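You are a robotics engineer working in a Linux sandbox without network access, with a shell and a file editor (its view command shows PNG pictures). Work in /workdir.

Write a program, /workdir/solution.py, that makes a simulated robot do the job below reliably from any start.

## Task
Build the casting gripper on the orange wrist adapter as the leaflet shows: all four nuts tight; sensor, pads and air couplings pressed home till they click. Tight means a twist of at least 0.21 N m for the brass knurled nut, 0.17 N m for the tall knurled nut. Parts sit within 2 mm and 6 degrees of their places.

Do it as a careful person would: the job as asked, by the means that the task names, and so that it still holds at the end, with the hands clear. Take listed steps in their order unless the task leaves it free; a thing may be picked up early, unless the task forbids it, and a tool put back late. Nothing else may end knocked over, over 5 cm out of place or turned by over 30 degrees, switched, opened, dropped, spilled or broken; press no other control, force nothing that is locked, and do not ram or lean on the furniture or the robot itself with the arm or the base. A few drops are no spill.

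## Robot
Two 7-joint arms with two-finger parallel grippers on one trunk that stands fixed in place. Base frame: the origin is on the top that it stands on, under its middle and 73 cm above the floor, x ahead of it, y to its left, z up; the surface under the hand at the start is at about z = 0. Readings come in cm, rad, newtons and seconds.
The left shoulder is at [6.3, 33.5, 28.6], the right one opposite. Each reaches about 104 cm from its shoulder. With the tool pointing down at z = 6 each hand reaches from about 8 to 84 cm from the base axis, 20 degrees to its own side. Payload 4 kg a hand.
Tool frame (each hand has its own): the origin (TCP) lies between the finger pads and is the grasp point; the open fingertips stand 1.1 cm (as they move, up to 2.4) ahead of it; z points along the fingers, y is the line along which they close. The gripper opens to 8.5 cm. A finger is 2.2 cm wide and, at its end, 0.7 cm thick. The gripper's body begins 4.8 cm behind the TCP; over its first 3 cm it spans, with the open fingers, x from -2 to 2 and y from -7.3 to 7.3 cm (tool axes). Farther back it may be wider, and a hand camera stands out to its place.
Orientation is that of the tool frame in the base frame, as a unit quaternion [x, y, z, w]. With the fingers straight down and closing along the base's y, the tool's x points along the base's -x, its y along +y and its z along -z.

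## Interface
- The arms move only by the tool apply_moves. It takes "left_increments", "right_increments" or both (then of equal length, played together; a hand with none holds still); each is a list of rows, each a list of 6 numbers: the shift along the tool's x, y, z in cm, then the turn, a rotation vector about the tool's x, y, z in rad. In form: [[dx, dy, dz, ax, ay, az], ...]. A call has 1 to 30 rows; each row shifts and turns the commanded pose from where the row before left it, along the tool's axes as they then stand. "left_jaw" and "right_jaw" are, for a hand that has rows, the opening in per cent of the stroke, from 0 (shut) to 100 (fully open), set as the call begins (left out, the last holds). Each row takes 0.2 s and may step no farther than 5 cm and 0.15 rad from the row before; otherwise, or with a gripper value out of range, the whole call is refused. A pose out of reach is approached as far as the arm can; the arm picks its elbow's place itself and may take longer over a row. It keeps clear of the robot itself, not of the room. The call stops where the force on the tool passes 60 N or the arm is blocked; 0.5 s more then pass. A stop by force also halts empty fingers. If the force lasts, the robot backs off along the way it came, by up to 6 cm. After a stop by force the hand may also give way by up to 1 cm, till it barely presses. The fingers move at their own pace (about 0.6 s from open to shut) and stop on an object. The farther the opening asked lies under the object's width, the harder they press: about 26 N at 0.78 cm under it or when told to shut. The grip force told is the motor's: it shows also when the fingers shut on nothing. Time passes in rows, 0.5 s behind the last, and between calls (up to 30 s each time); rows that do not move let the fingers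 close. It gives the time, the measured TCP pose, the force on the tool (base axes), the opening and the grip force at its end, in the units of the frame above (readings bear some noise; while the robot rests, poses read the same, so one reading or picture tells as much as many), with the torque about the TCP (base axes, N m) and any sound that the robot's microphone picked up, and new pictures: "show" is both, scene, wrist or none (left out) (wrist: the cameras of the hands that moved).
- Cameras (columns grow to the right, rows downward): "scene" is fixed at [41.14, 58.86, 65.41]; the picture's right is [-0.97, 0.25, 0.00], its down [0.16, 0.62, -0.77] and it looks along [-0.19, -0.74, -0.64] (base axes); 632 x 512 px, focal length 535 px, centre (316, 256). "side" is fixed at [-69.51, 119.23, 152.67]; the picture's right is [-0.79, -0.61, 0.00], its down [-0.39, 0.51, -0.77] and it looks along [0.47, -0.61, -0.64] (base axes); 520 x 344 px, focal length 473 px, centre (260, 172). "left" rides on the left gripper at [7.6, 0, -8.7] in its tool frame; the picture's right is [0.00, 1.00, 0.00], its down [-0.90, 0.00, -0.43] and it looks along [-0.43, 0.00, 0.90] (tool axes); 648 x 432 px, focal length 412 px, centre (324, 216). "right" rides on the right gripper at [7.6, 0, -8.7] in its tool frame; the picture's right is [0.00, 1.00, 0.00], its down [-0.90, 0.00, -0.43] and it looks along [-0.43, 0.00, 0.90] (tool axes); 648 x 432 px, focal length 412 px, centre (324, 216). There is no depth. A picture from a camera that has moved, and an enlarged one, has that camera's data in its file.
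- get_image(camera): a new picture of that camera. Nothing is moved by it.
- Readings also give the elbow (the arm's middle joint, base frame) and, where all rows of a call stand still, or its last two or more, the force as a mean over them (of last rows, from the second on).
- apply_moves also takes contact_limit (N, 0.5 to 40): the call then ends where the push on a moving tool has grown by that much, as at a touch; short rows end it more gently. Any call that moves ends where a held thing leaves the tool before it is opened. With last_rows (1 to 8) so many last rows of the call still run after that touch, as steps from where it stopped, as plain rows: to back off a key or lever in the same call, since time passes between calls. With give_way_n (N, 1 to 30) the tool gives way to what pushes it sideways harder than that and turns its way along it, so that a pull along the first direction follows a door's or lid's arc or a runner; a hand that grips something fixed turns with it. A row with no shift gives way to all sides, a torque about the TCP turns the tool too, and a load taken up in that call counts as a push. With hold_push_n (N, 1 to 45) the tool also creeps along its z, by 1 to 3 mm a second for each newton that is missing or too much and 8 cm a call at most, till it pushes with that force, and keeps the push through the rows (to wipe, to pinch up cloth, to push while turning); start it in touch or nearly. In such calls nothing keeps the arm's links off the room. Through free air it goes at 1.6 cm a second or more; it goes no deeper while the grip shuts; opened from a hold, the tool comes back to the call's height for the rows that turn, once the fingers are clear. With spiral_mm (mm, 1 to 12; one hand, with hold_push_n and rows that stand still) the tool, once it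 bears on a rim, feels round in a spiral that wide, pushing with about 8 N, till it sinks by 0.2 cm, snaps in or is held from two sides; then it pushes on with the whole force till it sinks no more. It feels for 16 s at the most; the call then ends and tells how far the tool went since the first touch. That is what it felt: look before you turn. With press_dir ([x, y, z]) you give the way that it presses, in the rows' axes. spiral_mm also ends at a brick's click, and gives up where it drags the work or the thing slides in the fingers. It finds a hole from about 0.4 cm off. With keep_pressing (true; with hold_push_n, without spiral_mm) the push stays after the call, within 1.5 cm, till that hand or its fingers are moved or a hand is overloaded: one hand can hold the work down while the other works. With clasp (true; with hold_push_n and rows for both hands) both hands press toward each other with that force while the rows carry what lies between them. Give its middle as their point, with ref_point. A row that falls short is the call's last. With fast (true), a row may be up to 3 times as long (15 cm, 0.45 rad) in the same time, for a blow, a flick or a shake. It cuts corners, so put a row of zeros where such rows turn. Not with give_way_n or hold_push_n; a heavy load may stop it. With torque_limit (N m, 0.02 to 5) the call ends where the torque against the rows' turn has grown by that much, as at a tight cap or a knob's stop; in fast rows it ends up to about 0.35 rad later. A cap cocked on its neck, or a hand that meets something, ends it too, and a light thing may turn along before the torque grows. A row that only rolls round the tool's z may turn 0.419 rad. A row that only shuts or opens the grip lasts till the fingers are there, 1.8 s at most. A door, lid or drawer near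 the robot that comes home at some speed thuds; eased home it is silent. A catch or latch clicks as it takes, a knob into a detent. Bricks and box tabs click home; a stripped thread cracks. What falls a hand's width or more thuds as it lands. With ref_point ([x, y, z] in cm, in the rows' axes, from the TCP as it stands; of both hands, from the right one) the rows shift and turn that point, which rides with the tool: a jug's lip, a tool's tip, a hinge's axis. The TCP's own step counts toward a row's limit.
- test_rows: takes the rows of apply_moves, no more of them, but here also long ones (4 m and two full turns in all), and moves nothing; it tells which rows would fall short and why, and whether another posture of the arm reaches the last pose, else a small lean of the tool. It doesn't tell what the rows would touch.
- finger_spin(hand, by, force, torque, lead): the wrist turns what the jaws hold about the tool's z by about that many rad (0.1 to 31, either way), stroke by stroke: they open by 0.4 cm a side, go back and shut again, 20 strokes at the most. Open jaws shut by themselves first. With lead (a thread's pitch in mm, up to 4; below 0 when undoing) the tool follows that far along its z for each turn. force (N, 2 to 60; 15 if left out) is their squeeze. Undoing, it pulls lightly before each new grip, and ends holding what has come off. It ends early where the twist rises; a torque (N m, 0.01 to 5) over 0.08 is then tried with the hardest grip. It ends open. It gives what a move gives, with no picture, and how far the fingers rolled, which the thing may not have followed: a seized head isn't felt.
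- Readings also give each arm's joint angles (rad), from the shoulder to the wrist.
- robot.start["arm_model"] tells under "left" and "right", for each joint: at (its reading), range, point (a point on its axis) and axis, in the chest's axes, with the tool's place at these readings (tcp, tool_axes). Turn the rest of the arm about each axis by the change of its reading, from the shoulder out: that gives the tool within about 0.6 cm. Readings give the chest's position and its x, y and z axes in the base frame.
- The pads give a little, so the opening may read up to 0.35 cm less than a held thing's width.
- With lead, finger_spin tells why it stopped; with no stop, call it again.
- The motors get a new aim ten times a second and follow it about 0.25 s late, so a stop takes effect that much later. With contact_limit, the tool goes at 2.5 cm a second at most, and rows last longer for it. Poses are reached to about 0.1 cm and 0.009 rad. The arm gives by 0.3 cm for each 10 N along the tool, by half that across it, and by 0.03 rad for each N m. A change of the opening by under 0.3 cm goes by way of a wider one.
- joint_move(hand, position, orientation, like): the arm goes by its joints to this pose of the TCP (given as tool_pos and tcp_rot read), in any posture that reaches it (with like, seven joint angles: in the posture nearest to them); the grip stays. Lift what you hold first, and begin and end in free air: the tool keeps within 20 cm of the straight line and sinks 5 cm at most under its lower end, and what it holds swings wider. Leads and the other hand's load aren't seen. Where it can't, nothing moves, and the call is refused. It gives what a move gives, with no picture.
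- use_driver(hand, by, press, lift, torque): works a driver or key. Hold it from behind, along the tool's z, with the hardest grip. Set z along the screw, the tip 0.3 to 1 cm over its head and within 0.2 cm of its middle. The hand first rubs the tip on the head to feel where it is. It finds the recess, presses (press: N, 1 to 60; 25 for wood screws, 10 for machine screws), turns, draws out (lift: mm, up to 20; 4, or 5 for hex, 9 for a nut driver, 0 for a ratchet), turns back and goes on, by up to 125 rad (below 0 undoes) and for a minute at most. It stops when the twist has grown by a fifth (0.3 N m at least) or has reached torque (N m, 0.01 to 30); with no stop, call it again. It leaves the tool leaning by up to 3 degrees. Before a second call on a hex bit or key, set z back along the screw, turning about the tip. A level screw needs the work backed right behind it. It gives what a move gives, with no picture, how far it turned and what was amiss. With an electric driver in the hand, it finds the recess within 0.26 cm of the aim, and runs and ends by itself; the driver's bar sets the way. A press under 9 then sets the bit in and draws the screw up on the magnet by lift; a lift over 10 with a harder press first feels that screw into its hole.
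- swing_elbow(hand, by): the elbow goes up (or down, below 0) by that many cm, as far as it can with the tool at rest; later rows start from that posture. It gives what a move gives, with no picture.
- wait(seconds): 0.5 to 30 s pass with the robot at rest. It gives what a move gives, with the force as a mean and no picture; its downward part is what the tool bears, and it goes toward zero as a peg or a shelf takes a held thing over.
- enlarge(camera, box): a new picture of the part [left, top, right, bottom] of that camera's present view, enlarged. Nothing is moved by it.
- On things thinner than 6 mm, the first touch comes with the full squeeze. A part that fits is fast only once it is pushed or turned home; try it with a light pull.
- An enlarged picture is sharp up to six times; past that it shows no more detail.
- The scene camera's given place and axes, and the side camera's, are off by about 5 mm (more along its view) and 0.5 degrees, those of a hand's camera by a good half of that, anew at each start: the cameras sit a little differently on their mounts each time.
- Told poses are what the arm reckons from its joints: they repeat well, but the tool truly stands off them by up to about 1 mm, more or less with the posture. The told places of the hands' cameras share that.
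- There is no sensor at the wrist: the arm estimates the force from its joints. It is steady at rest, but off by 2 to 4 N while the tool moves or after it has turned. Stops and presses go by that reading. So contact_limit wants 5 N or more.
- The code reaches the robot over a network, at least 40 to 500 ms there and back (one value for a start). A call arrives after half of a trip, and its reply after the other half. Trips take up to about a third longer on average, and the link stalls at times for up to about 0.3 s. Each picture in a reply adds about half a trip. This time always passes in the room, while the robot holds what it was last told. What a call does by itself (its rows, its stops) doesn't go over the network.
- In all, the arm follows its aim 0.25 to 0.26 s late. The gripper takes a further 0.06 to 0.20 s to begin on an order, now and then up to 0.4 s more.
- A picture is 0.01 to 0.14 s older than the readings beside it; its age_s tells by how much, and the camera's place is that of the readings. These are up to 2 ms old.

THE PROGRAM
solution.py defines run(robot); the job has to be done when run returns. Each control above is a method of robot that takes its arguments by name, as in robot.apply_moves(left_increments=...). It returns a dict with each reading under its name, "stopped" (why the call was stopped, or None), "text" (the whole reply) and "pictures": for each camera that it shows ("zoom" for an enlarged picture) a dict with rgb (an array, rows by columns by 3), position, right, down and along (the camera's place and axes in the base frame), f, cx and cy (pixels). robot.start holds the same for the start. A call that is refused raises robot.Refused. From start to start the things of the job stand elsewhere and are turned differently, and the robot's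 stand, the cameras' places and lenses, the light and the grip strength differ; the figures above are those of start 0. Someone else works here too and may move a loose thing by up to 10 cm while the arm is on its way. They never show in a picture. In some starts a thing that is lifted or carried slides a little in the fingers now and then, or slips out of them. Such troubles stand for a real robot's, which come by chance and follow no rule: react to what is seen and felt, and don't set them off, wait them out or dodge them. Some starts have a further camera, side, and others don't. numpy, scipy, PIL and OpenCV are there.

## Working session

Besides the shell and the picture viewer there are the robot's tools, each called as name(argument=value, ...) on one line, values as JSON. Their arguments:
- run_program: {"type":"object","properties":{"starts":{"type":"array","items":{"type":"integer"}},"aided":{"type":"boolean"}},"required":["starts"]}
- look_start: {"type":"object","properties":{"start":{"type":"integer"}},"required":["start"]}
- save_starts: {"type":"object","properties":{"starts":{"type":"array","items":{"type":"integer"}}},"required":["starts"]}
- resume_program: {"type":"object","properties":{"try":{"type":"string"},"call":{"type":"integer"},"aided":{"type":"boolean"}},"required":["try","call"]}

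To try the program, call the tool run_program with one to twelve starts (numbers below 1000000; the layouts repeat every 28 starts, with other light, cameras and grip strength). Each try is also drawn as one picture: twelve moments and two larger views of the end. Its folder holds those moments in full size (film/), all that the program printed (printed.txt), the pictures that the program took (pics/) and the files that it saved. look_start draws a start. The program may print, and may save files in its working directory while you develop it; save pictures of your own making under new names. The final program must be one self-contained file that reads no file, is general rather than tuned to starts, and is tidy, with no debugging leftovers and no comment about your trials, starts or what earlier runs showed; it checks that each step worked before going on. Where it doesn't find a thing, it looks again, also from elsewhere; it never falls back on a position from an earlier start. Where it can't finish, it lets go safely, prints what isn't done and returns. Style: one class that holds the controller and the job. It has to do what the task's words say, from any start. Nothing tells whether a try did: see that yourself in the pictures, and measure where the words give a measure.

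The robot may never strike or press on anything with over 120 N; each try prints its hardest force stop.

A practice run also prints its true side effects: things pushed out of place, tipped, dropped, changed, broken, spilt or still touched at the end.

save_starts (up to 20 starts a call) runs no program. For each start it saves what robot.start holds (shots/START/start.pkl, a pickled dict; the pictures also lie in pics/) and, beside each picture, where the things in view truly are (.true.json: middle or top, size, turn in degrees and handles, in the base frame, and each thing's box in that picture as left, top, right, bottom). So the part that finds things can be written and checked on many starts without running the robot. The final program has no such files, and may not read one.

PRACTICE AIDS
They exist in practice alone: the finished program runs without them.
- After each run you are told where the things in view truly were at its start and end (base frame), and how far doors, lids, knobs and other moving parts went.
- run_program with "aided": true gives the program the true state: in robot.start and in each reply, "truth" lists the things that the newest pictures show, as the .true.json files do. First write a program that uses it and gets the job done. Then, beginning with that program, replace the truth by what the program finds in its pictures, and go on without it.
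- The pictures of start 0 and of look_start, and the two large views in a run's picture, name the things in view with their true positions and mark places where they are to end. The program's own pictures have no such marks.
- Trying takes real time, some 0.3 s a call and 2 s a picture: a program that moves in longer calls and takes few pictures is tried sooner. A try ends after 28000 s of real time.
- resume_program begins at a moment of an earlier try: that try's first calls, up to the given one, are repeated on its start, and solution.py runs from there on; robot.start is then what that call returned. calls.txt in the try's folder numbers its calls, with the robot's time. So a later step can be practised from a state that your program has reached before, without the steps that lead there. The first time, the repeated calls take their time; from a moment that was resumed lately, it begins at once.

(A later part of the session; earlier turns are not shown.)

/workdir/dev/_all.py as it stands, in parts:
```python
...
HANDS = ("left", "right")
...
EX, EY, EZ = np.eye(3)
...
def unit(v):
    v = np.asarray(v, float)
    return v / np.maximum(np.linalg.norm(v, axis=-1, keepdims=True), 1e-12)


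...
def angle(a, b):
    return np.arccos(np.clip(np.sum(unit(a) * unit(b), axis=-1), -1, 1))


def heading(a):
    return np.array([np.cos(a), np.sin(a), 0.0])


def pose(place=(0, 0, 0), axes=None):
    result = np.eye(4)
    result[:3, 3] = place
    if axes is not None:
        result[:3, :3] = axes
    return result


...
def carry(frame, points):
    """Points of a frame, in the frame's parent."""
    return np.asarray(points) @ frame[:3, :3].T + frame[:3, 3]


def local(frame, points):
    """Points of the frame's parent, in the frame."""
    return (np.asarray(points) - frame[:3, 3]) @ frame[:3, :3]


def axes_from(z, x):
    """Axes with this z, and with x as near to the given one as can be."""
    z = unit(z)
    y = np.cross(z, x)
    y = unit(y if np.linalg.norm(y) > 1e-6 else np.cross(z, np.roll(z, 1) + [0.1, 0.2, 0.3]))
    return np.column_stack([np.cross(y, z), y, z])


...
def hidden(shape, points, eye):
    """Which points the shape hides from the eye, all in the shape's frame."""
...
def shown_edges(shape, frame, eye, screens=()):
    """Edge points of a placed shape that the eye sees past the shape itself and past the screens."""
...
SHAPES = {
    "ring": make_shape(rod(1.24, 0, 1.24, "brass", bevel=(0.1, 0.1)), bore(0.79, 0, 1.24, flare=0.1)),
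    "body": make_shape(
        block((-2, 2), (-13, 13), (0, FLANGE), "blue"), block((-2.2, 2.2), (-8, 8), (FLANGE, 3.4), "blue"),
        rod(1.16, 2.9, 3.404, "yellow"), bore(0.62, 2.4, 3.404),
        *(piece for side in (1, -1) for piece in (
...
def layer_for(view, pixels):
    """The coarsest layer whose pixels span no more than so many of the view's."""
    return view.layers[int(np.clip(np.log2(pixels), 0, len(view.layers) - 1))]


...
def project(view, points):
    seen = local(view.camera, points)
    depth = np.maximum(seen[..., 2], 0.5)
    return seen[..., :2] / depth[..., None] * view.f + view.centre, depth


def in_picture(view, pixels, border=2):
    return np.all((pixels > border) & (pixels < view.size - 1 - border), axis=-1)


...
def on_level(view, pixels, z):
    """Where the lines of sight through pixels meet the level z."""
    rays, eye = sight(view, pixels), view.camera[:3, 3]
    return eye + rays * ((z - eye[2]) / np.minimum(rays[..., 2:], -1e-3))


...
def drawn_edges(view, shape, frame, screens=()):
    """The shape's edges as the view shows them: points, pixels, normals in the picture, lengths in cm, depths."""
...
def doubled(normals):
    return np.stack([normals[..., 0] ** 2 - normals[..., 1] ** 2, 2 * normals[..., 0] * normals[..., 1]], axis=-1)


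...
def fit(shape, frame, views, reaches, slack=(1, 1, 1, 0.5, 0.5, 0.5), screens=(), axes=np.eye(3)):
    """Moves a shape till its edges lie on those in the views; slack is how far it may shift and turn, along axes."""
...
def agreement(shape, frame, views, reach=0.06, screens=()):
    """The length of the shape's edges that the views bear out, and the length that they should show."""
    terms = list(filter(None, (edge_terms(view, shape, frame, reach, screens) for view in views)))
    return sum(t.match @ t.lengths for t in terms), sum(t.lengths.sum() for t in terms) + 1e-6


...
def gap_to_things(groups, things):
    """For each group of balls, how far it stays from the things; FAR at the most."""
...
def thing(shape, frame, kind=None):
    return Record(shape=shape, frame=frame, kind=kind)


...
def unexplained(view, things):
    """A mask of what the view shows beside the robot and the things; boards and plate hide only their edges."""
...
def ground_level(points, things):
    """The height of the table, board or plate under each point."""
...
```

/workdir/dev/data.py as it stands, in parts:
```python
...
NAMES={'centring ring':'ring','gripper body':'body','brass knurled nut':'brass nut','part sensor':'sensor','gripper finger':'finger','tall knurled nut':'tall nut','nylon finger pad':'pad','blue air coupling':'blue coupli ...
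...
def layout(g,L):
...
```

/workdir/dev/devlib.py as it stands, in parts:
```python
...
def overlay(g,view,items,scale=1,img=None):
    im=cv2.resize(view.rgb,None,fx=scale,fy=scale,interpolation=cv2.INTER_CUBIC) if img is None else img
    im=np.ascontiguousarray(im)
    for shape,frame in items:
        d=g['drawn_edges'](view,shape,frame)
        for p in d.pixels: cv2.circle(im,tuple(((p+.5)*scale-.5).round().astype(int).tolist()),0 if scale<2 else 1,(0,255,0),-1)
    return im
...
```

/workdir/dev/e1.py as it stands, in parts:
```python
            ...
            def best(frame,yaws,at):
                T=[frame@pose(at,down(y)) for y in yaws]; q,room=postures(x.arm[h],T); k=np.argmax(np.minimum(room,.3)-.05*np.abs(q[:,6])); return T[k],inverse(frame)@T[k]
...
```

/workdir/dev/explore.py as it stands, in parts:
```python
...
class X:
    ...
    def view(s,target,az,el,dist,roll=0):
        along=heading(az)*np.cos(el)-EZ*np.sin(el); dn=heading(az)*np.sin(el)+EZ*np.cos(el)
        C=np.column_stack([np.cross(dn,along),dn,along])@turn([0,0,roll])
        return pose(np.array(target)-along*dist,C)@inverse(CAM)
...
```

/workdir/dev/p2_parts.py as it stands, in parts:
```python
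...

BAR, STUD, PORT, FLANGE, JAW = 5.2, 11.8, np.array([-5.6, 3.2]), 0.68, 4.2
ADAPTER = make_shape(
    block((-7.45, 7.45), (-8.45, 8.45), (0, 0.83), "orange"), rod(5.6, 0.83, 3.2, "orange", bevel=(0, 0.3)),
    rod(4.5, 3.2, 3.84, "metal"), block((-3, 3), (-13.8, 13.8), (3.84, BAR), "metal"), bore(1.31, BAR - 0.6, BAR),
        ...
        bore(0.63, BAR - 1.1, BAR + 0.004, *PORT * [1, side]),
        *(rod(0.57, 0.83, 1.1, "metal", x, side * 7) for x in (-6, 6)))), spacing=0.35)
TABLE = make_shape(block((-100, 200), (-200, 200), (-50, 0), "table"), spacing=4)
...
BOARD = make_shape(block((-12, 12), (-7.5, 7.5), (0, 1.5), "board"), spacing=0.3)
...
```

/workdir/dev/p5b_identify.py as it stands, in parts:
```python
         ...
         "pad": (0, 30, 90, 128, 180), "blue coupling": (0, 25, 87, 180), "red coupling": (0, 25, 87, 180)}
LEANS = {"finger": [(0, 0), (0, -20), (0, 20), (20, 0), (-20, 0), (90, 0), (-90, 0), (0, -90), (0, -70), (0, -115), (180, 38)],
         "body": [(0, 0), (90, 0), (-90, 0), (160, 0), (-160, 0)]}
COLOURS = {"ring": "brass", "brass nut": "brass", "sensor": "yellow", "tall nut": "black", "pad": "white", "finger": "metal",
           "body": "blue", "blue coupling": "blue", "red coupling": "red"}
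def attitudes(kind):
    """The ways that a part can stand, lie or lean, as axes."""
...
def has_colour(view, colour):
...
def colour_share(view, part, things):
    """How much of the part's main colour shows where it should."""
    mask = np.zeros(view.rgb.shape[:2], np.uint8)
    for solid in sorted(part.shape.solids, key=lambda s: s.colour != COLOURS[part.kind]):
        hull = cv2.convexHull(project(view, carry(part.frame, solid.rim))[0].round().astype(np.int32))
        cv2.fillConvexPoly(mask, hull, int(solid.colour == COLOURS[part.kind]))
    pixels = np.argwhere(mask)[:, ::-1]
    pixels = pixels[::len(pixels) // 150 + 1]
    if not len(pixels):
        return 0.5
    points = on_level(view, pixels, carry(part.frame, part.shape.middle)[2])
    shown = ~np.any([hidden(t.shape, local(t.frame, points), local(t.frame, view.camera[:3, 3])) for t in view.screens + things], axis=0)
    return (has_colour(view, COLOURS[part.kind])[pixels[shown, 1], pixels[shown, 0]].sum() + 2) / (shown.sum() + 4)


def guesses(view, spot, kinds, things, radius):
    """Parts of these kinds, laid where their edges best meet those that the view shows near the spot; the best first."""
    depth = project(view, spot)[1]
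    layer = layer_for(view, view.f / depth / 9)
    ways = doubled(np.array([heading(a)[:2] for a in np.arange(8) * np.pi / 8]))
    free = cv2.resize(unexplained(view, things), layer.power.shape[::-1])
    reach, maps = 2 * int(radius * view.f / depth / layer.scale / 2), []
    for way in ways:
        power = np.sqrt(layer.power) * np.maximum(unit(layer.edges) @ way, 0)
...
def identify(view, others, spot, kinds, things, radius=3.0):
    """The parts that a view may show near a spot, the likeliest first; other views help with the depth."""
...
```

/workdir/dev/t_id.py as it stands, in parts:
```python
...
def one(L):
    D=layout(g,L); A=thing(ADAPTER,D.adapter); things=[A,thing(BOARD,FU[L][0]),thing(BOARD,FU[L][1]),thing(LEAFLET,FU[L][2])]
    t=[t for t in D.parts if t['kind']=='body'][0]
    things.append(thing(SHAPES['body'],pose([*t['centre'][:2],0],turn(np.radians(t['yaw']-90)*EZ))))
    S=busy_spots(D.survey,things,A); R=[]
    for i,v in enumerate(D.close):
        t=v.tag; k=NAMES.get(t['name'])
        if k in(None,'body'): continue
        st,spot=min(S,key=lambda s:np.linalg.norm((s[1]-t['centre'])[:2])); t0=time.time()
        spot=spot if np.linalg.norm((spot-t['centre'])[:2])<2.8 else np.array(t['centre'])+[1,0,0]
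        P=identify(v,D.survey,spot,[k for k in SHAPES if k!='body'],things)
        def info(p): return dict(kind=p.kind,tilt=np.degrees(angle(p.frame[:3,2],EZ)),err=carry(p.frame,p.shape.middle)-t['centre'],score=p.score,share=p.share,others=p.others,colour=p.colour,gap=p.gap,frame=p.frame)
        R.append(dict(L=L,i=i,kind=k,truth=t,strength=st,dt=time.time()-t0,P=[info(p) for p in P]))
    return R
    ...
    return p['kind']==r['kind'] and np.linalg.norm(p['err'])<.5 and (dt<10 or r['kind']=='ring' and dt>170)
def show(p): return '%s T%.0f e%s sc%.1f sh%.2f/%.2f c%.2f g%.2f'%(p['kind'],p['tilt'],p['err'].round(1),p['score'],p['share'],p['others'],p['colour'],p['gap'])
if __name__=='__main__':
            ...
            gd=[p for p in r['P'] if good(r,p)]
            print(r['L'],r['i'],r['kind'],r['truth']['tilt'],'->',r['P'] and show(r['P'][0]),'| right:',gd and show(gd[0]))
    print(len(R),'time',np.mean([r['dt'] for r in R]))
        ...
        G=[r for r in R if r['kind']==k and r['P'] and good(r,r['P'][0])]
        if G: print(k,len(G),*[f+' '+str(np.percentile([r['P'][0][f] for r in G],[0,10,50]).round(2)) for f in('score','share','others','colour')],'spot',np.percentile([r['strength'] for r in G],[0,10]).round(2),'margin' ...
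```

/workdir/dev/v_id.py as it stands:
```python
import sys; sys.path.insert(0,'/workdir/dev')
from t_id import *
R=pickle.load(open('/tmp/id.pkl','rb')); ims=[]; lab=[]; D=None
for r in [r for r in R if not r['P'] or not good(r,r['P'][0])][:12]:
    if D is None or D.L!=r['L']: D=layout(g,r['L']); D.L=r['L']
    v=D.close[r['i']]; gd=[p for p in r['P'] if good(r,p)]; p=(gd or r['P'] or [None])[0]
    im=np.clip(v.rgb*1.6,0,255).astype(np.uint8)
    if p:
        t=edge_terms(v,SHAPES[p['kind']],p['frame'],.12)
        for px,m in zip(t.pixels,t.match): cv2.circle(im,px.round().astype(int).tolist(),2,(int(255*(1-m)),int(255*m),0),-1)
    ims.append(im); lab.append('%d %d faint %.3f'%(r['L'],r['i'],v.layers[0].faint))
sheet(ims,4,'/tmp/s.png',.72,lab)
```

View /tmp/s.png

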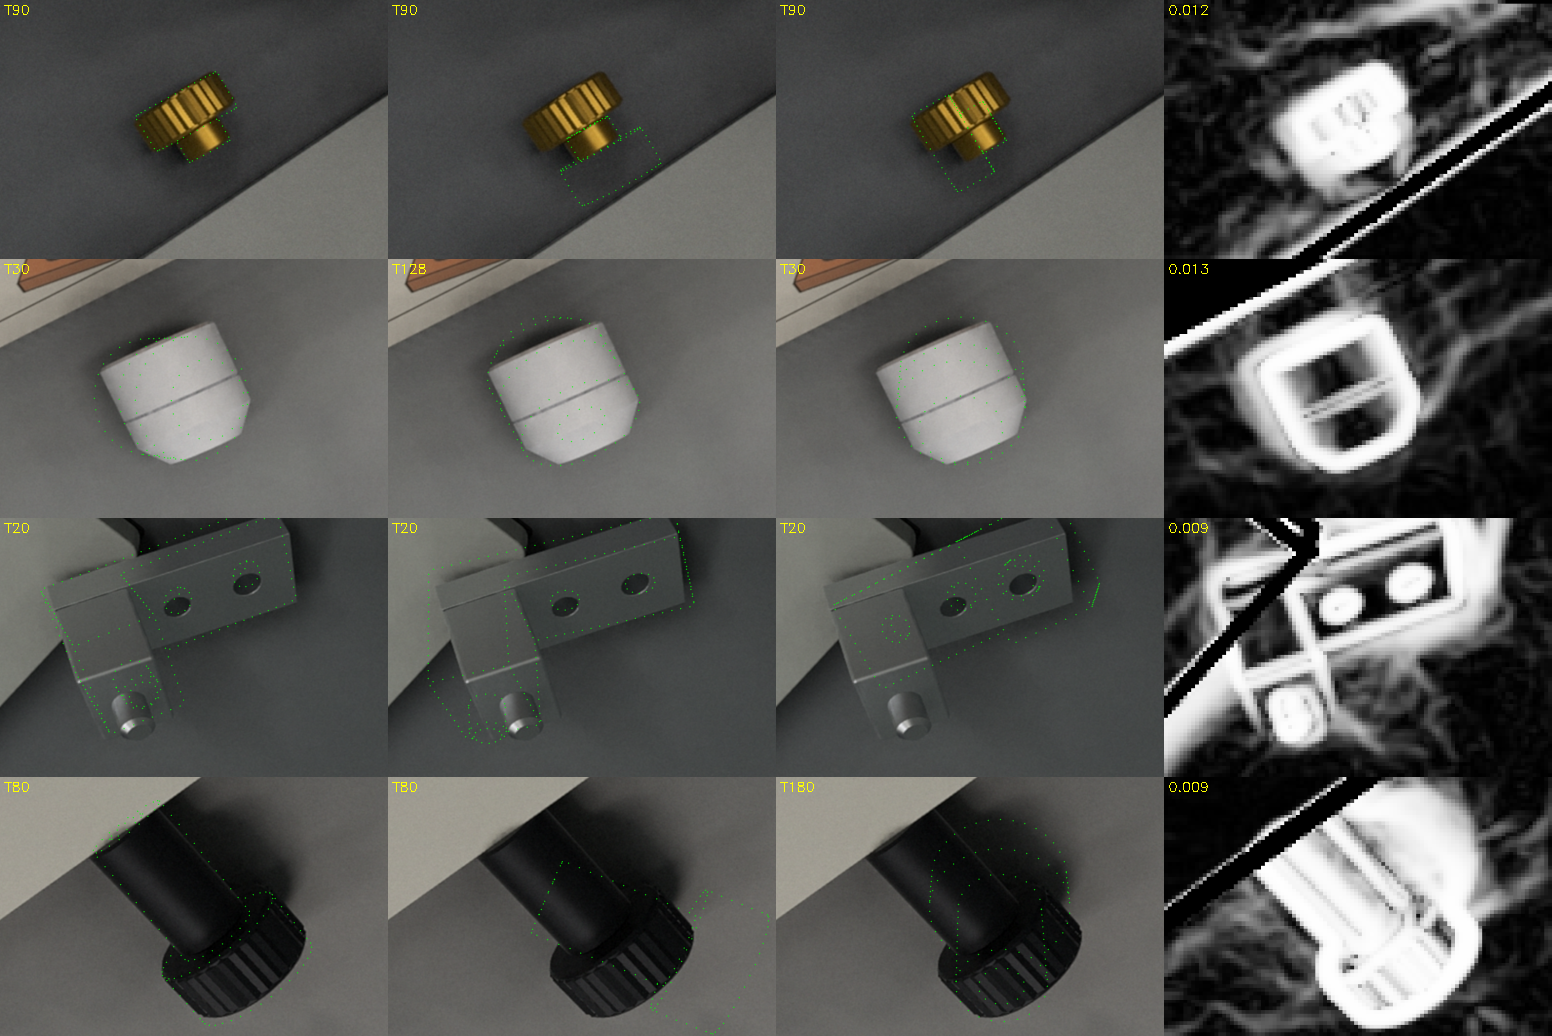

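```bash
cd /workdir; python3 - <<'EOF'
s=open('/workdir/dev/p5b_identify.py').read()
a=s.index("def guesses"); 
s=s[:a]+'''WAYS = doubled(np.array([heading(a)[:2] for a in np.arange(8) * np.pi / 8]))


def ridge_windows(layer, free, reach):
    """For each direction and pixel, how clearly edges of that direction show within reach around the pixel."""
    maps, free = [], cv2.resize(free, layer.power.shape[::-1])
    for way in WAYS:
        power = np.sqrt(layer.power) * np.maximum(unit(layer.edges) @ way, 0)
        ridge = np.maximum(power - 1.15 * cv2.GaussianBlur(power, (0, 0), 1.6), 0) ** 2
        clear = cv2.blur(cv2.dilate(ridge / (ridge + 0.5 * layer.faint ** 2), np.ones((3, 3))), (3, 3))
        maps.append(np.pad(clear * free + 0.25 * (1 - free), reach, constant_values=0.22))
    return np.lib.stride_tricks.sliding_window_view(np.array(maps, np.float32), (2 * reach + 1,) * 2, axis=(1, 2))


def resting(view, pixel, kind, axes, things):
    """A part in this attitude, with its middle seen at the pixel, set down on what is under it."""
    shape = SHAPES[kind]
    points, middle = (shape.points - shape.middle) @ axes.T, on_level(view, pixel, 2.0)
    for _ in range(3):
        middle = on_level(view, pixel, np.max(ground_level(middle + 0.85 * points, things) - points[:, 2]))
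    return thing(shape, pose(middle - axes @ shape.middle, axes), kind)


def guesses(view, spot, kinds, things, radius):
    """For each kind whose colour shows near the spot, a few poses in which its edges meet those of the view."""
    (pixel, depth), free = project(view, spot), unexplained(view, things)
    layer = layer_for(view, view.f / depth / 9)
    reach = int(radius * view.f / depth / layer.scale)
    windows = ridge_windows(layer, free, reach)[..., ::2, ::2]
    near = free * (np.linalg.norm(np.dstack(np.indices(free.shape)[::-1]) - pixel, axis=2) < reach * layer.scale)
    for kind in kinds:
        if np.sum(near * has_colour(view, COLOURS[kind])) * (depth / view.f) ** 2 < 0.25:
            continue
        shape, found = SHAPES[kind], []
        for axes in attitudes(kind):
            drawn = drawn_edges(view, shape, pose(spot - axes @ shape.middle, axes))
            some = slice(None, None, len(drawn.points) // 90 + 1)
            x, y = (drawn.pixels[some] / layer.scale).astype(int).T
            way = np.argmax(doubled(drawn.normals[some]) @ WAYS.T, axis=1)
            scores = np.tensordot(drawn.lengths[some], windows[way, y, x] - 0.25, 1) * some.step
            shift = np.array(np.unravel_index(scores.argmax(), scores.shape))[::-1] * 2 - reach
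            found.append((scores.max(), pixel + shift * layer.scale, axes))
        parts = (resting(view, at, kind, axes, things) for _, at, axes in sorted(found, key=lambda guess: -guess[0])[:12])
        yield from itertools.islice((part for part in parts if colour_share(view, part, []) > 0.3), 5)


def gap_below(part, things):
    points = carry(part.frame, part.shape.points)
    return np.min(points[:, 2] - ground_level(points, things))


def middle_of(item):
    return carry(item.frame, item.shape.middle)


def tilt_of(item):
    return angle(item.frame[:3, 2], EZ)


def nearby(part, things, gap=4.0):
    return [t for t in things if gap_to_things(np.array([[[*middle_of(part), part.shape.radius]]]), [t])[0] < gap]


def judged(part, close, far, things, slack=(0.6, 0.6, 0.6, 0.3, 0.3, 0.3)):
    """The part fitted to close and far views, with a score for how well they bear it out."""
    screens = nearby(part, things)
    part = thing(part.shape, fit(part.shape, part.frame, close + far, (0.5, 0.4, 0.3, 0.3, 0.2, 0.2, 0.12, 0.12), slack, screens), part.kind)
    evidence = [np.dot(agreement(part.shape, part.frame, views, reach, screens), (1, -0.3)) / max(len(views), 1)
                for views, reach in ((close, 0.12), (far, 0.15))]
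    part.colour = np.mean([colour_share(view, part, screens) for view in close])
    part.score = sum(evidence) - 20 * max(0, 0.7 - part.colour) - 10 * max(0, abs(gap_below(part, things)) - 0.3)
    return part


def levelled(part, close, far, things):
    """The part standing straight, if the views allow that; else the part as it is."""
    up = np.sign(part.frame[2, 2]) * EZ
    if angle(part.frame[:3, 2], up) > (0.12 if part.kind in LEANS else 0.3):
        return part
    axes = axes_from(up, part.frame[:3, 0])
    level = thing(part.shape, pose(middle_of(part) - axes @ part.shape.middle, axes), part.kind)
    level = judged(level, close, far, things, (0.6, 0.6, 0.6, 1e-4, 1e-4, 0.3))
    level.score += 1.5
    return max(part, level, key=lambda p: p.score)


def alike(a, b):
    axis = angle(a.frame[:3, 2], b.frame[:3, 2])
    return (a.kind == b.kind and np.linalg.norm(middle_of(a) - middle_of(b)) < 0.7
            and (min(axis, np.pi - axis) if a.kind == "ring" else axis) < 0.45)


def showing(views, place, things, count):
    """The views that show a place best."""
    clear = [v for v in views if in_picture(v, project(v, place)[0], 15) and not any(
        hidden(t.shape, local(t.frame, place[None]), local(t.frame, v.camera[:3, 3]))[0] for t in v.screens + things)]
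    return sorted(clear, key=lambda v: project(v, place)[1] / v.f)[:count]


def ranked(parts, close, far, things):
    """The distinct ones among guessed parts, fitted and scored, the likeliest first."""
    parts = sorted((judged(part, close, far, things) for part in parts), key=lambda part: -part.score)
    parts = [part for k, part in enumerate(parts) if not any(alike(part, better) for better in parts[:k])][:4]
    return sorted((levelled(part, close, far, things) for part in parts), key=lambda part: -part.score)
'''
s=s.replace('''        cv2.fillConvexPoly(mask, hull, int(solid.colour == COLOURS[part.kind]))''','''        cv2.fillConvexPoly(mask, hull, int(solid.colour == COLOURS[part.kind]))''')
open('/workdir/dev/p5b_identify.py','w').write(s)
s=open('/workdir/dev/t_id.py').read()
s=s.replace("        P=identify(v,D.survey,spot,[k for k in SHAPES if k!='body'],things)","""        second=bool(R) and R[-1]['truth']==t
        close=D.close[i-second:i+1]
        P=ranked(list(guesses(v,spot,[k for k in SHAPES if k!='body'],things,3))+(P if second else []),close,showing(D.survey,spot,things,3),things)""")
s=s.replace("share=p.share,others=p.others,","").replace("gap=p.gap,","").replace("dict(L=L,","dict(second=second,L=L,")
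s=s.replace("sh%.2f/%.2f c%.2f g%.2f'","c%.2f'").replace("p['share'],p['others'],p['colour'],p['gap']","p['colour']").replace("('score','share','others','colour')","('score','colour')").replace("print(r['L'],r['i'],","print(r['L'],r['i'],'2nd'*r['second'],")
open('/workdir/dev/t_id.py','w').write(s)
EOF
time python3 dev/t_id.py
```

```text
2 19  finger 22 -> pad T91 e[ 1.5  0.2 -2.4] sc-1.5 c0.90 | right: []
3 0  brass nut 0 -> brass nut T10 e[-0.  -0.1 -0.1] sc6.9 c0.94 | right: []
5 4  pad 0 -> pad T31 e[-0.1 -0.1  0.1] sc4.0 c0.98 | right: []
5 11  brass nut 0 -> brass nut T14 e[ 0.  -0.1 -0.1] sc7.5 c0.97 | right: []
7 3  ring 0 -> ring T3 e[-0.6 -0.3  1.1] sc2.1 c0.66 | right: []
10 8  finger 14 -> finger T0 e[ 0.1 -0.4 -0.4] sc1.5 c0.97 | right: []
12 1  tall nut 0 -> tall nut T28 e[ 0.3 -1.8 -1.5] sc-0.9 c0.96 | right: []
15 6  pad 180 -> pad T0 e[-0.1  0.1  0.4] sc6.1 c0.99 | right: []
18 3  finger 0 -> ring T0 e[-1.7  4.5 -1.5] sc18.3 c0.87 | right: finger T1 e[-0.1  0.   0. ] sc17.7 c0.92
19 2  red coupling 0 -> red coupling T21 e[-0.4 -0.1 -0.2] sc0.9 c0.73 | right: []
21 8  red coupling 0 -> red coupling T18 e[-0.3  0.2  0.1] sc4.1 c0.92 | right: []
22 6  red coupling 0 -> red coupling T0 e[ 0.  -0.4 -0.3] sc7.4 c0.97 | right: []
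23 2  blue coupling 0 -> blue coupling T25 e[ 0.5 -0.  -0.1] sc-1.5 c0.79 | right: []
24 10  tall nut 0 -> tall nut T74 e[-0.8 -1.   0.8] sc0.1 c0.80 | right: []
25 3  blue coupling 0 -> blue coupling T17 e[0.3 0.2 0.1] sc1.3 c0.88 | right: []
25 7  pad 0 -> pad T31 e[0.1 0.  0.1] sc1.8 c0.72 | right: []
26 4  sensor 0 -> pad T122 e[-0.5  1.8 -0.3] sc-0.8 c0.75 | right: []
26 11  brass nut 0 -> brass nut T12 e[ 0.3 -0.1 -0.1] sc6.5 c0.93 | right: []
377 time 1.3517661271740333
ring 29 score [ 3.9   7.39 16.09] colour [0.73 0.75 0.8 ] spot [0.57 0.59] margin [4.4 7.1]
brass nut 60 score [3.69 6.53 9.43] colour [0.65 0.9  0.94] spot [0.42 0.46] margin [1.2 4.3]
sensor 27 score [2.68 6.75 8.52] colour [0.73 0.92 0.95] spot [0.34 0.38] margin [1.5 5.2]
finger 70 score [-2.72  8.14 14.7 ] colour [0.73 0.87 0.99] spot [0.23 0.35] margin [ 0.1 10.8]
tall nut 61 score [4.27 6.13 8.51] colour [0.45 0.9  0.97] spot [0.34 0.4 ] margin [4.5 7.3]
pad 60 score [ 3.24  7.29 11.8 ] colour [0.89 0.96 0.99] spot [0.25 0.3 ] margin [2.9 4.1]
blue coupling 27 score [1.9  3.48 8.1 ] colour [0.75 0.83 0.9 ] spot [0.36 0.4 ] margin [2.1 4.9]
red coupling 25 score [5.44 6.29 7.94] colour [0.86 0.87 0.92] spot [0.4  0.44] margin [5.7 6.6]
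real	4m32.634s
user	8m47.641s
sys	0m0.951s
```

```bash
cd /workdir; sed -i 's/\[:12\]/[:20]/; s/sheet(ims,4,.\/tmp\/s.png.,.72/sheet(ims,5,"\/tmp\/s.png",.58/' dev/v_id.py; python3 dev/v_id.py
```

```text
(no output)
```

View /tmp/s.png

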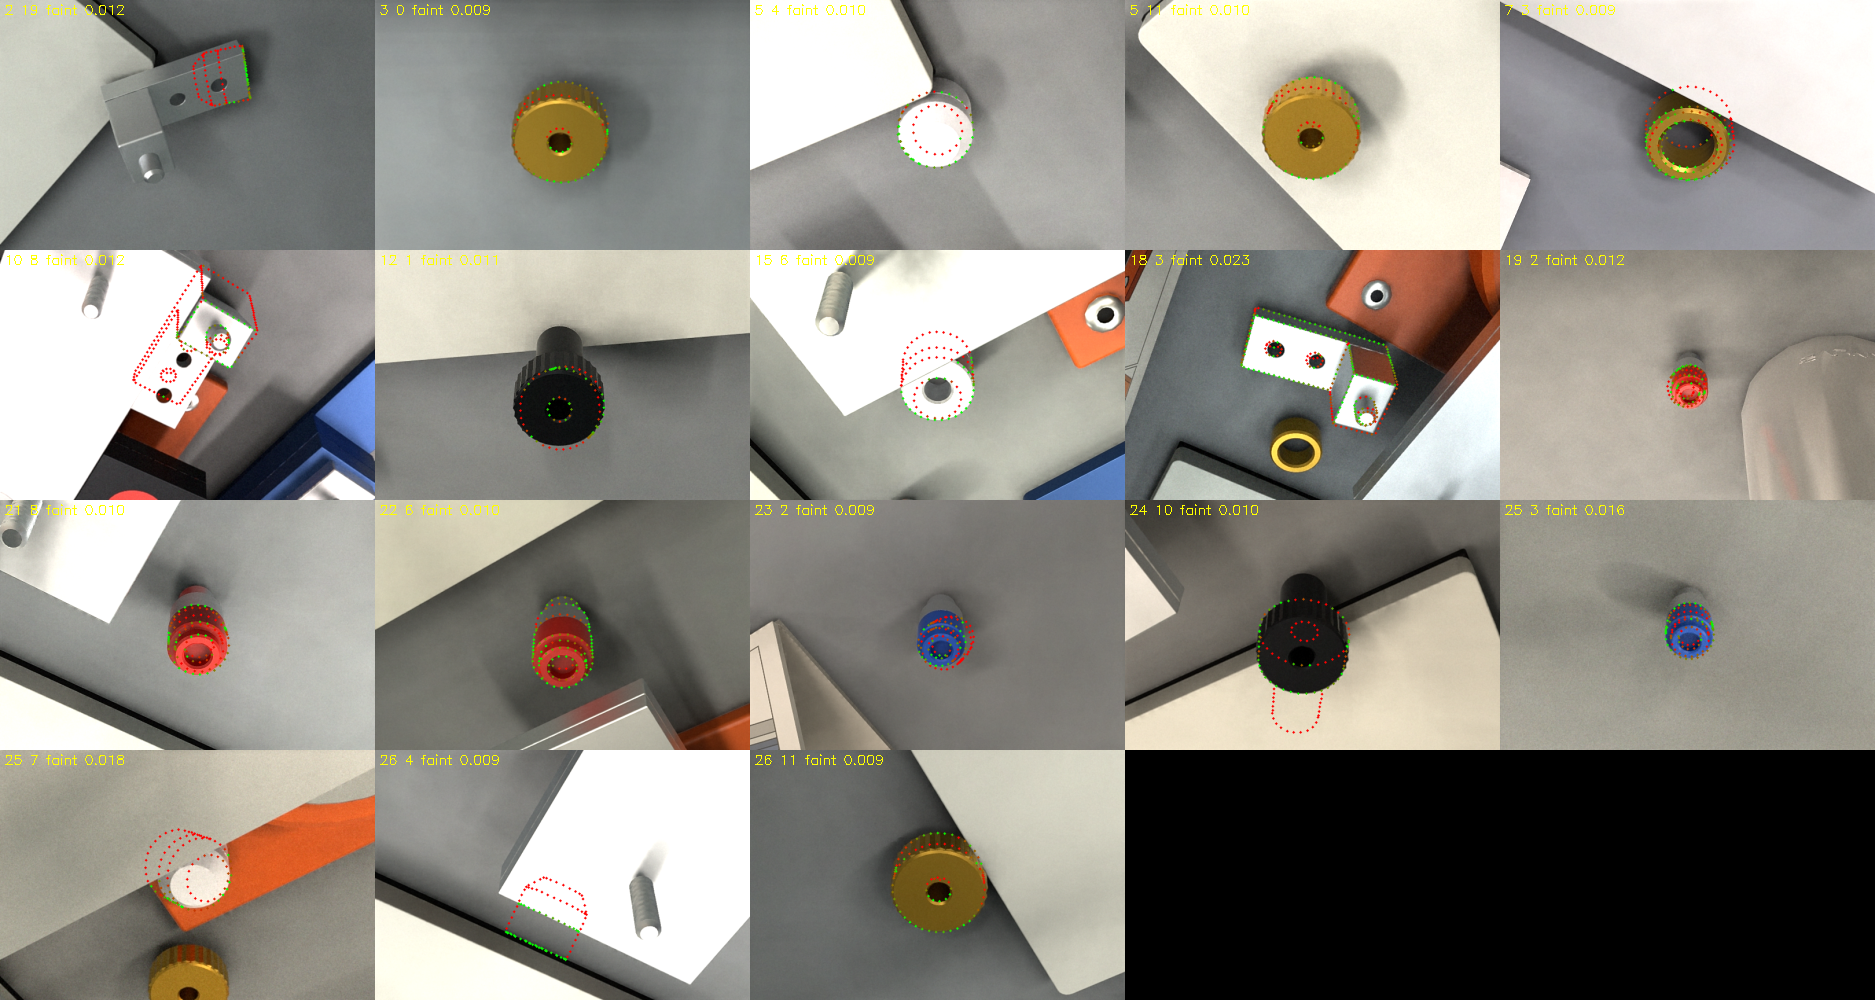

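```bash
cd /workdir; python3 - <<'EOF'
s=open('/workdir/dev/p5b_identify.py').read()
a=s.index("def resting"); b=s.index("def guesses")
s=s[:a]+'''def resting(view, pixel, kind, axes, things):
    """A part in this attitude, with its middle seen at the pixel, at each height where something could bear it."""
    shape = SHAPES[kind]
    points, last = (shape.points - shape.middle) @ axes.T, -np.inf
    for level in (0, PLATE, BOARD.high[2]):
        middle = on_level(view, pixel, level - points[:, 2].min())
        heights = middle[2] + points[:, 2] - ground_level(middle + points * [0.8, 0.8, 1], things)
        if -0.7 < heights.min() < 0.9 and middle[2] - heights.min() > last + 0.4:
            last = middle[2] - heights.min()
            yield thing(shape, pose(on_level(view, pixel, last) - axes @ shape.middle, axes), kind)


'''+s[b:]
a=s.index("        parts = (resting("); b=s.index("def gap_below")
s=s[:a]+'''        found.sort(key=lambda guess: -guess[0])
        for _, at, axes in found[:4] + [guess for guess in found if guess[2][2, 2] > 0.99999][:1]:
            yield from (part for part in resting(view, at, kind, axes, things) if colour_share(view, part, []) > 0.3)


'''+s[b:]
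a=s.index("def judged"); b=s.index("def alike")
s=s[:a]+'''def is_level(part):
    return abs(part.frame[2, 2]) > 0.99999


def judged(part, close, far, things):
    """The part fitted to close and far views, with a score for how well they bear it out; a level part stays level."""
    screens, level = nearby(part, things), is_level(part)
    frame = fit(part.shape, part.frame, close + far, (0.5, 0.4, 0.3, 0.3, 0.2, 0.2, 0.12, 0.12),
                (0.6, 0.6, 0.01, 1e-5, 1e-5, 0.3) if level else (0.6, 0.6, 0.6, 0.3, 0.3, 0.3), screens)
    part = thing(part.shape, frame, part.kind)
    evidence = [np.dot(agreement(part.shape, frame, views, reach, screens), (1, -0.3)) / max(len(views), 1)
                for views, reach in ((close, 0.12), (far, 0.15))]
    part.colour = np.mean([colour_share(view, part, screens) for view in close])
    part.score = sum(evidence) + 1.5 * level - 20 * max(0, 0.7 - part.colour) - 5 * max(0, abs(gap_below(part, things)) - 0.3)
    return part


'''+s[b:]
a=s.index("    parts = [part for k, part in enumerate")
s=s[:a]+'''    return [part for k, part in enumerate(parts) if not any(alike(part, better) and is_level(part) == is_level(better) for better in parts[:k])][:5]
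'''
s=s.replace('''"finger": [(0, 0), (0, -20), (0, 20), (20, 0)''','''"finger": [(0, 0), (0, -10), (0, 10), (0, -22), (0, 22), (20, 0)''').replace('''"body": [(0, 0), (90, 0)''','''"body": [(0, 0), (2, 0), (90, 0)''')
open('/workdir/dev/p5b_identify.py','w').write(s)
s=open('/workdir/dev/p2_parts.py').read()
s=s.replace("BAR, STUD, PORT, FLANGE, JAW = 5.2, 11.8,","PLATE, BAR, STUD, PORT, FLANGE, JAW = 0.83, 5.2, 11.8,").replace("(0, 0.83)","(0, PLATE)").replace("5.6, 0.83,","5.6, PLATE,").replace("0.57, 0.83,","0.57, PLATE,")
open('/workdir/dev/p2_parts.py','w').write(s)
EOF
time python3 dev/t_id.py;  python3 dev/v_id.py
```

```text
1 15  red coupling 5 -> red coupling T0 e[-0.3  0.2 -0.4] sc4.4 c0.97 | right: []
2 19  finger 22 -> pad T91 e[ 1.5  0.2 -2.4] sc-1.1 c0.90 | right: []
3 12  blue coupling 0 -> blue coupling T19 e[ 0.3 -0.   0. ] sc2.4 c0.90 | right: blue coupling T0 e[ 0.1 -0.  -0. ] sc1.6 c0.85
10 5  red coupling 0 -> red coupling T11 e[-0.1  0.2 -0.1] sc3.9 c0.93 | right: red coupling T0 e[-0.1  0.1  0. ] sc0.5 c0.75
15 6  pad 180 -> pad T35 e[-0.1  0.2  0.3] sc2.1 c0.98 | right: []
19 2  red coupling 0 -> red coupling T21 e[-0.4 -0.1 -0.2] sc0.9 c0.73 | right: red coupling T0 e[-0.  -0.1 -0. ] sc-1.3 c0.80
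19 3  pad 0 -> pad T180 e[ 0.2  0.1 -0. ] sc2.3 c0.99 | right: pad T0 e[ 0.1 -0.  -0. ] sc1.3 c0.99
20 1  ring 0 -> ring T20 e[-0.  -0.1  0.3] sc7.4 c0.79 | right: ring T0 e[-0.1 -0.1  0. ] sc4.0 c0.76
21 8  red coupling 0 -> red coupling T18 e[-0.3  0.2  0.1] sc4.1 c0.92 | right: red coupling T0 e[-0.3  0.1  0. ] sc1.8 c0.73
23 0  sensor 1 -> sensor T0 e[ 0.1  0.1 -0.5] sc3.3 c0.97 | right: []
23 1  ring 0 -> ring T14 e[0.1 0.  0.2] sc2.4 c0.71 | right: ring T0 e[0. 0. 0.] sc2.1 c0.75
24 2  blue coupling 0 -> blue coupling T18 e[-0.2  0.3  0. ] sc1.7 c0.76 | right: blue coupling T0 e[-0.1  0.1  0. ] sc1.3 c0.77
26 4  sensor 0 -> pad T122 e[-0.5  1.8 -0.3] sc-0.8 c0.75 | right: []
26 11  brass nut 0 -> brass nut T12 e[ 0.3 -0.1 -0.1] sc6.5 c0.93 | right: brass nut T0 e[0.1 0.  0. ] sc4.4 c0.90
377 time 1.273316586365434
ring 28 score [ 4.24  6.8  15.23] colour [0.69 0.75 0.8 ] spot [0.57 0.59] margin [3.4 5.1]
brass nut 62 score [3.51 6.36 9.13] colour [0.58 0.88 0.94] spot [0.42 0.46] margin [0.1 2.4]
sensor 26 score [2.45 5.9  8.21] colour [0.75 0.9  0.95] spot [0.34 0.39] margin [1.1 2.8]
finger 72 score [ 0.49  6.76 13.97] colour [0.73 0.88 0.99] spot [0.23 0.35] margin [0.1 6.9]
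tall nut 63 score [4.27 5.8  7.64] colour [0.47 0.92 0.96] spot [0.34 0.4 ] margin [0.8 2.9]
pad 61 score [ 2.39  7.29 10.73] colour [0.89 0.96 0.99] spot [0.25 0.3 ] margin [1.3 4.8]
blue coupling 27 score [-0.46  2.3   8.2 ] colour [0.76 0.82 0.9 ] spot [0.36 0.4 ] margin [0.3 1.5]
red coupling 24 score [2.65 5.98 7.83] colour [0.78 0.88 0.93] spot [0.4  0.44] margin [1.2 2.2]
real	4m21.476s
user	8m20.523s
sys	0m0.873s
```

```bash
cd /workdir
cat > /tmp/b.py <<'EOF'
import sys; sys.path.insert(0,'/workdir/dev')
from t_id import *
ims=[];lab=[]
for L,i in((21,8),(19,2),(20,1),(19,3),(10,5),(26,11)):
    D=layout(g,L); v=D.close[i]; k=NAMES[v.tag['name']]; c=np.array(v.tag['centre'])
    far=showing(D.survey,c,[],3); S=SHAPES[k]; F=pose([c[0],c[1],v.tag['foot_top_z'][0]])
    F1=fit(S,F,[v],(.3,.2,.12,.12),(.6,.6,.01,1e-5,1e-5,.3))
    print(L,k,v.hand,(F1-F)[:3,3],agreement(S,F1,[v],.12),[(w.hand,(fit(S,F,[w],(.3,.2,.12,.12),(.6,.6,.01,1e-5,1e-5,.3))-F)[:2,3].round(2)) for w in far],[D.errors[h].mount[:3,3].round(2) for h in HANDS])
    for w in [v]+far[:2]:
        p=project(w,c)[0]; r=2.6*w.f/project(w,c)[1]; s=150/r
        im=overlay(g,w,[(S,F1)],s); x,y=((p+.5)*s).astype(int); im=np.pad(im,((150,150),(150,150),(0,0)))
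        ims.append(np.clip(im[y:y+300,x:x+300]*1.3,0,255).astype(np.uint8))
cv2.imwrite('/tmp/s.png',np.vstack([np.hstack(ims[i:i+6]) for i in (0,6,12)])[...,::-1])
EOF
python3 /tmp/b.py
```

```text
21 red coupling right [-0.15  -0.004 -0.   ] (np.float64(12.838662945377164), np.float64(22.321615967971052)) [('right', array([-0.13,  0.01])), ('left', array([-0.05, -0.01])), ('left', array([-0.08,  0.02]))] [array([-0.1 ,  0.21, -0.02]), array([-0.19,  0.1 , -0.59])]
19 red coupling left [ 0.03  -0.109 -0.   ] (np.float64(11.420724798349642), np.float64(22.764102564923277)) [('right', array([-0.01,  0.05])), ('right', array([-0.02,  0.04]))] [array([ 0.  , -0.05, -0.2 ]), array([ 0.41, -0.08,  0.06])]
20 ring left [-0.023 -0.014  0.   ] (np.float64(10.16204414874692), np.float64(30.410951595880782)) [('right', array([-0.01, -0.05])), ('right', array([-0.02, -0.06]))] [array([ 0.07, -0.07, -0.1 ]), array([ 0.14, -0.18,  0.57])]
19 pad left [ 0.16  -0.181  0.   ] (np.float64(14.794032677358256), np.float64(18.47367000415813)) [('right', array([-0.03,  0.04])), ('right', array([0.02, 0.08])), ('right', array([-0.01,  0.02]))] [array([ 0.  , -0.05, -0.2 ]), array([ 0.41, -0.08,  0.06])]
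10 red coupling left [-0.022 -0.016 -0.   ] (np.float64(12.529659600635274), np.float64(22.149741763091107)) [('right', array([ 0.08, -0.07])), ('left', array([ 0.  , -0.04])), ('left', array([ 0.09, -0.01]))] [array([-0.04,  0.21, -0.5 ]), array([-0.08,  0.02,  0.12])]
26 brass nut right [0.097 0.017 0.   ] (np.float64(7.927463583651232), np.float64(15.419447269847634)) [('right', array([0.04, 0.04])), ('right', array([ 0.08, -0.06])), ('left', array([0.02, 0.12]))] [array([-0.03,  0.33, -0.49]), array([ 0.02,  0.03, -0.16])]
```

View /tmp/s.png

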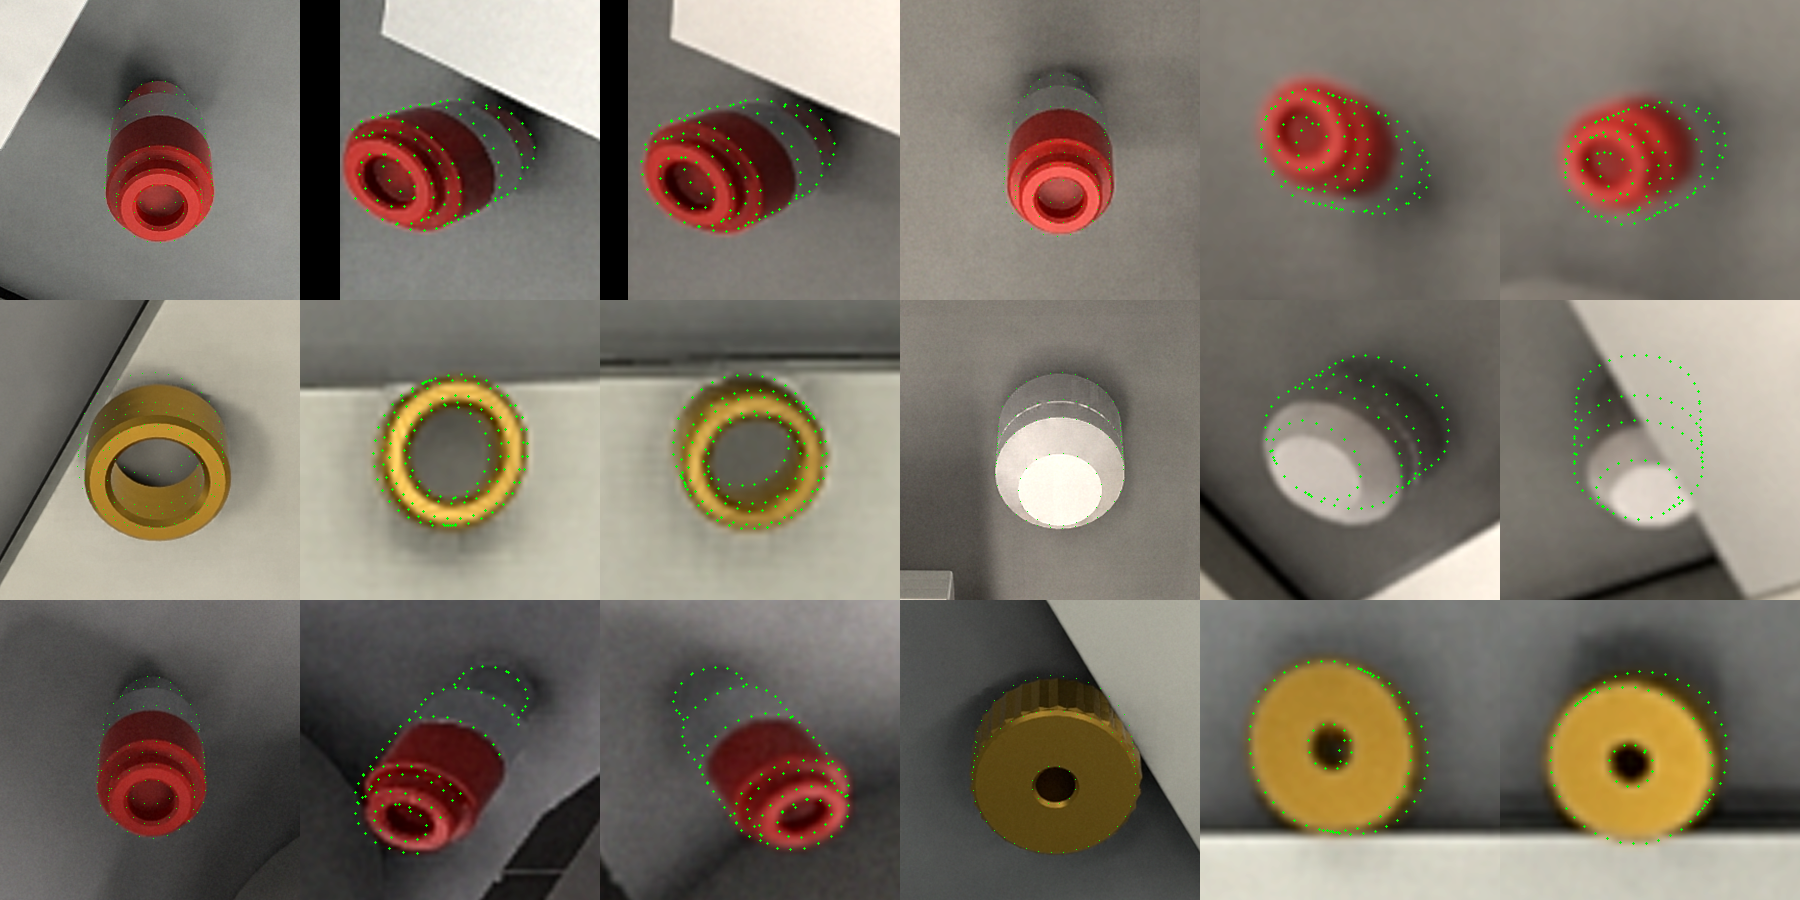

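```bash
cd /workdir; cat > /tmp/c.py <<'EOF'
import sys; sys.path.insert(0,'/workdir/dev')
from t_id import *
for k in ('red coupling','sensor','brass nut','tall nut','pad','ring'):
    S=SHAPES[k]; P=S.points; print(k,sorted({(round(z,2),round(np.hypot(x,y),2)) for x,y,z in P.tolist()}))
    p=shown_edges(S,pose(),np.array([12,0,20.]))[0]; print('   ',[(z,int((p[:,2].round(2)==z).sum())) for z in sorted(set(P[:,2].round(2).tolist()))])
EOF
python3 /tmp/c.py | sed 's/np.float64//g'
```

```text
red coupling [(0.0, (0.48)), (0.12, (0.6)), (1.0, (0.6)), (1.0, (0.85)), (1.8, (0.85)), (1.8, (0.9)), (2.79, (0.42)), (3.0, (0.7)), (3.0, (0.9)), (3.4, (0.7)), (3.41, (0.42))]
    [(0.0, 0), (0.12, 8), (1.0, 12), (1.8, 12), (2.8, 4), (3.0, 30), (3.4, 19), (3.41, 12)]
sensor [(0.0, (0.5)), (0.1, (0.6)), (1.0, (0.6)), (1.0, (0.75)), (2.65, (0.75)), (2.8, (0.6))]
    [(0.0, 0), (0.1, 8), (1.0, 10), (2.65, 21), (2.8, 17)]
brass nut [(-0.01, (0.37)), (0.0, (0.7)), (0.77, (0.7)), (0.77, (1.37)), (2.0, (1.37)), (2.01, (0.37))]
    [(0.0, 0), (0.77, 20), (2.0, 39), (2.01, 12)]
tall nut [(-0.01, (0.37)), (0.0, (0.74)), (2.6, (0.74)), (2.6, (1.25)), (3.8, (1.25)), (3.81, (0.37))]
    [(0.0, 10), (2.6, 18), (3.8, 35), (3.81, 12)]
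pad [(-0.01, (0.44)), (0.0, (1.1)), (1.0, (1.1)), (1.01, (0.44)), (1.6, (1.1)), (2.1, (0.7))]
    [(0.0, 16), (1.0, 16), (1.01, 0), (1.6, 31), (2.1, 19)]
ring [(-0.01, (0.89)), (0.0, (1.14)), (0.1, (0.79)), (0.1, (1.24)), (1.14, (0.79)), (1.14, (1.24)), (1.24, (1.14)), (1.25, (0.89))]
    [(0.0, 0), (0.1, 26), (1.14, 57), (1.24, 32), (1.25, 25)]
```

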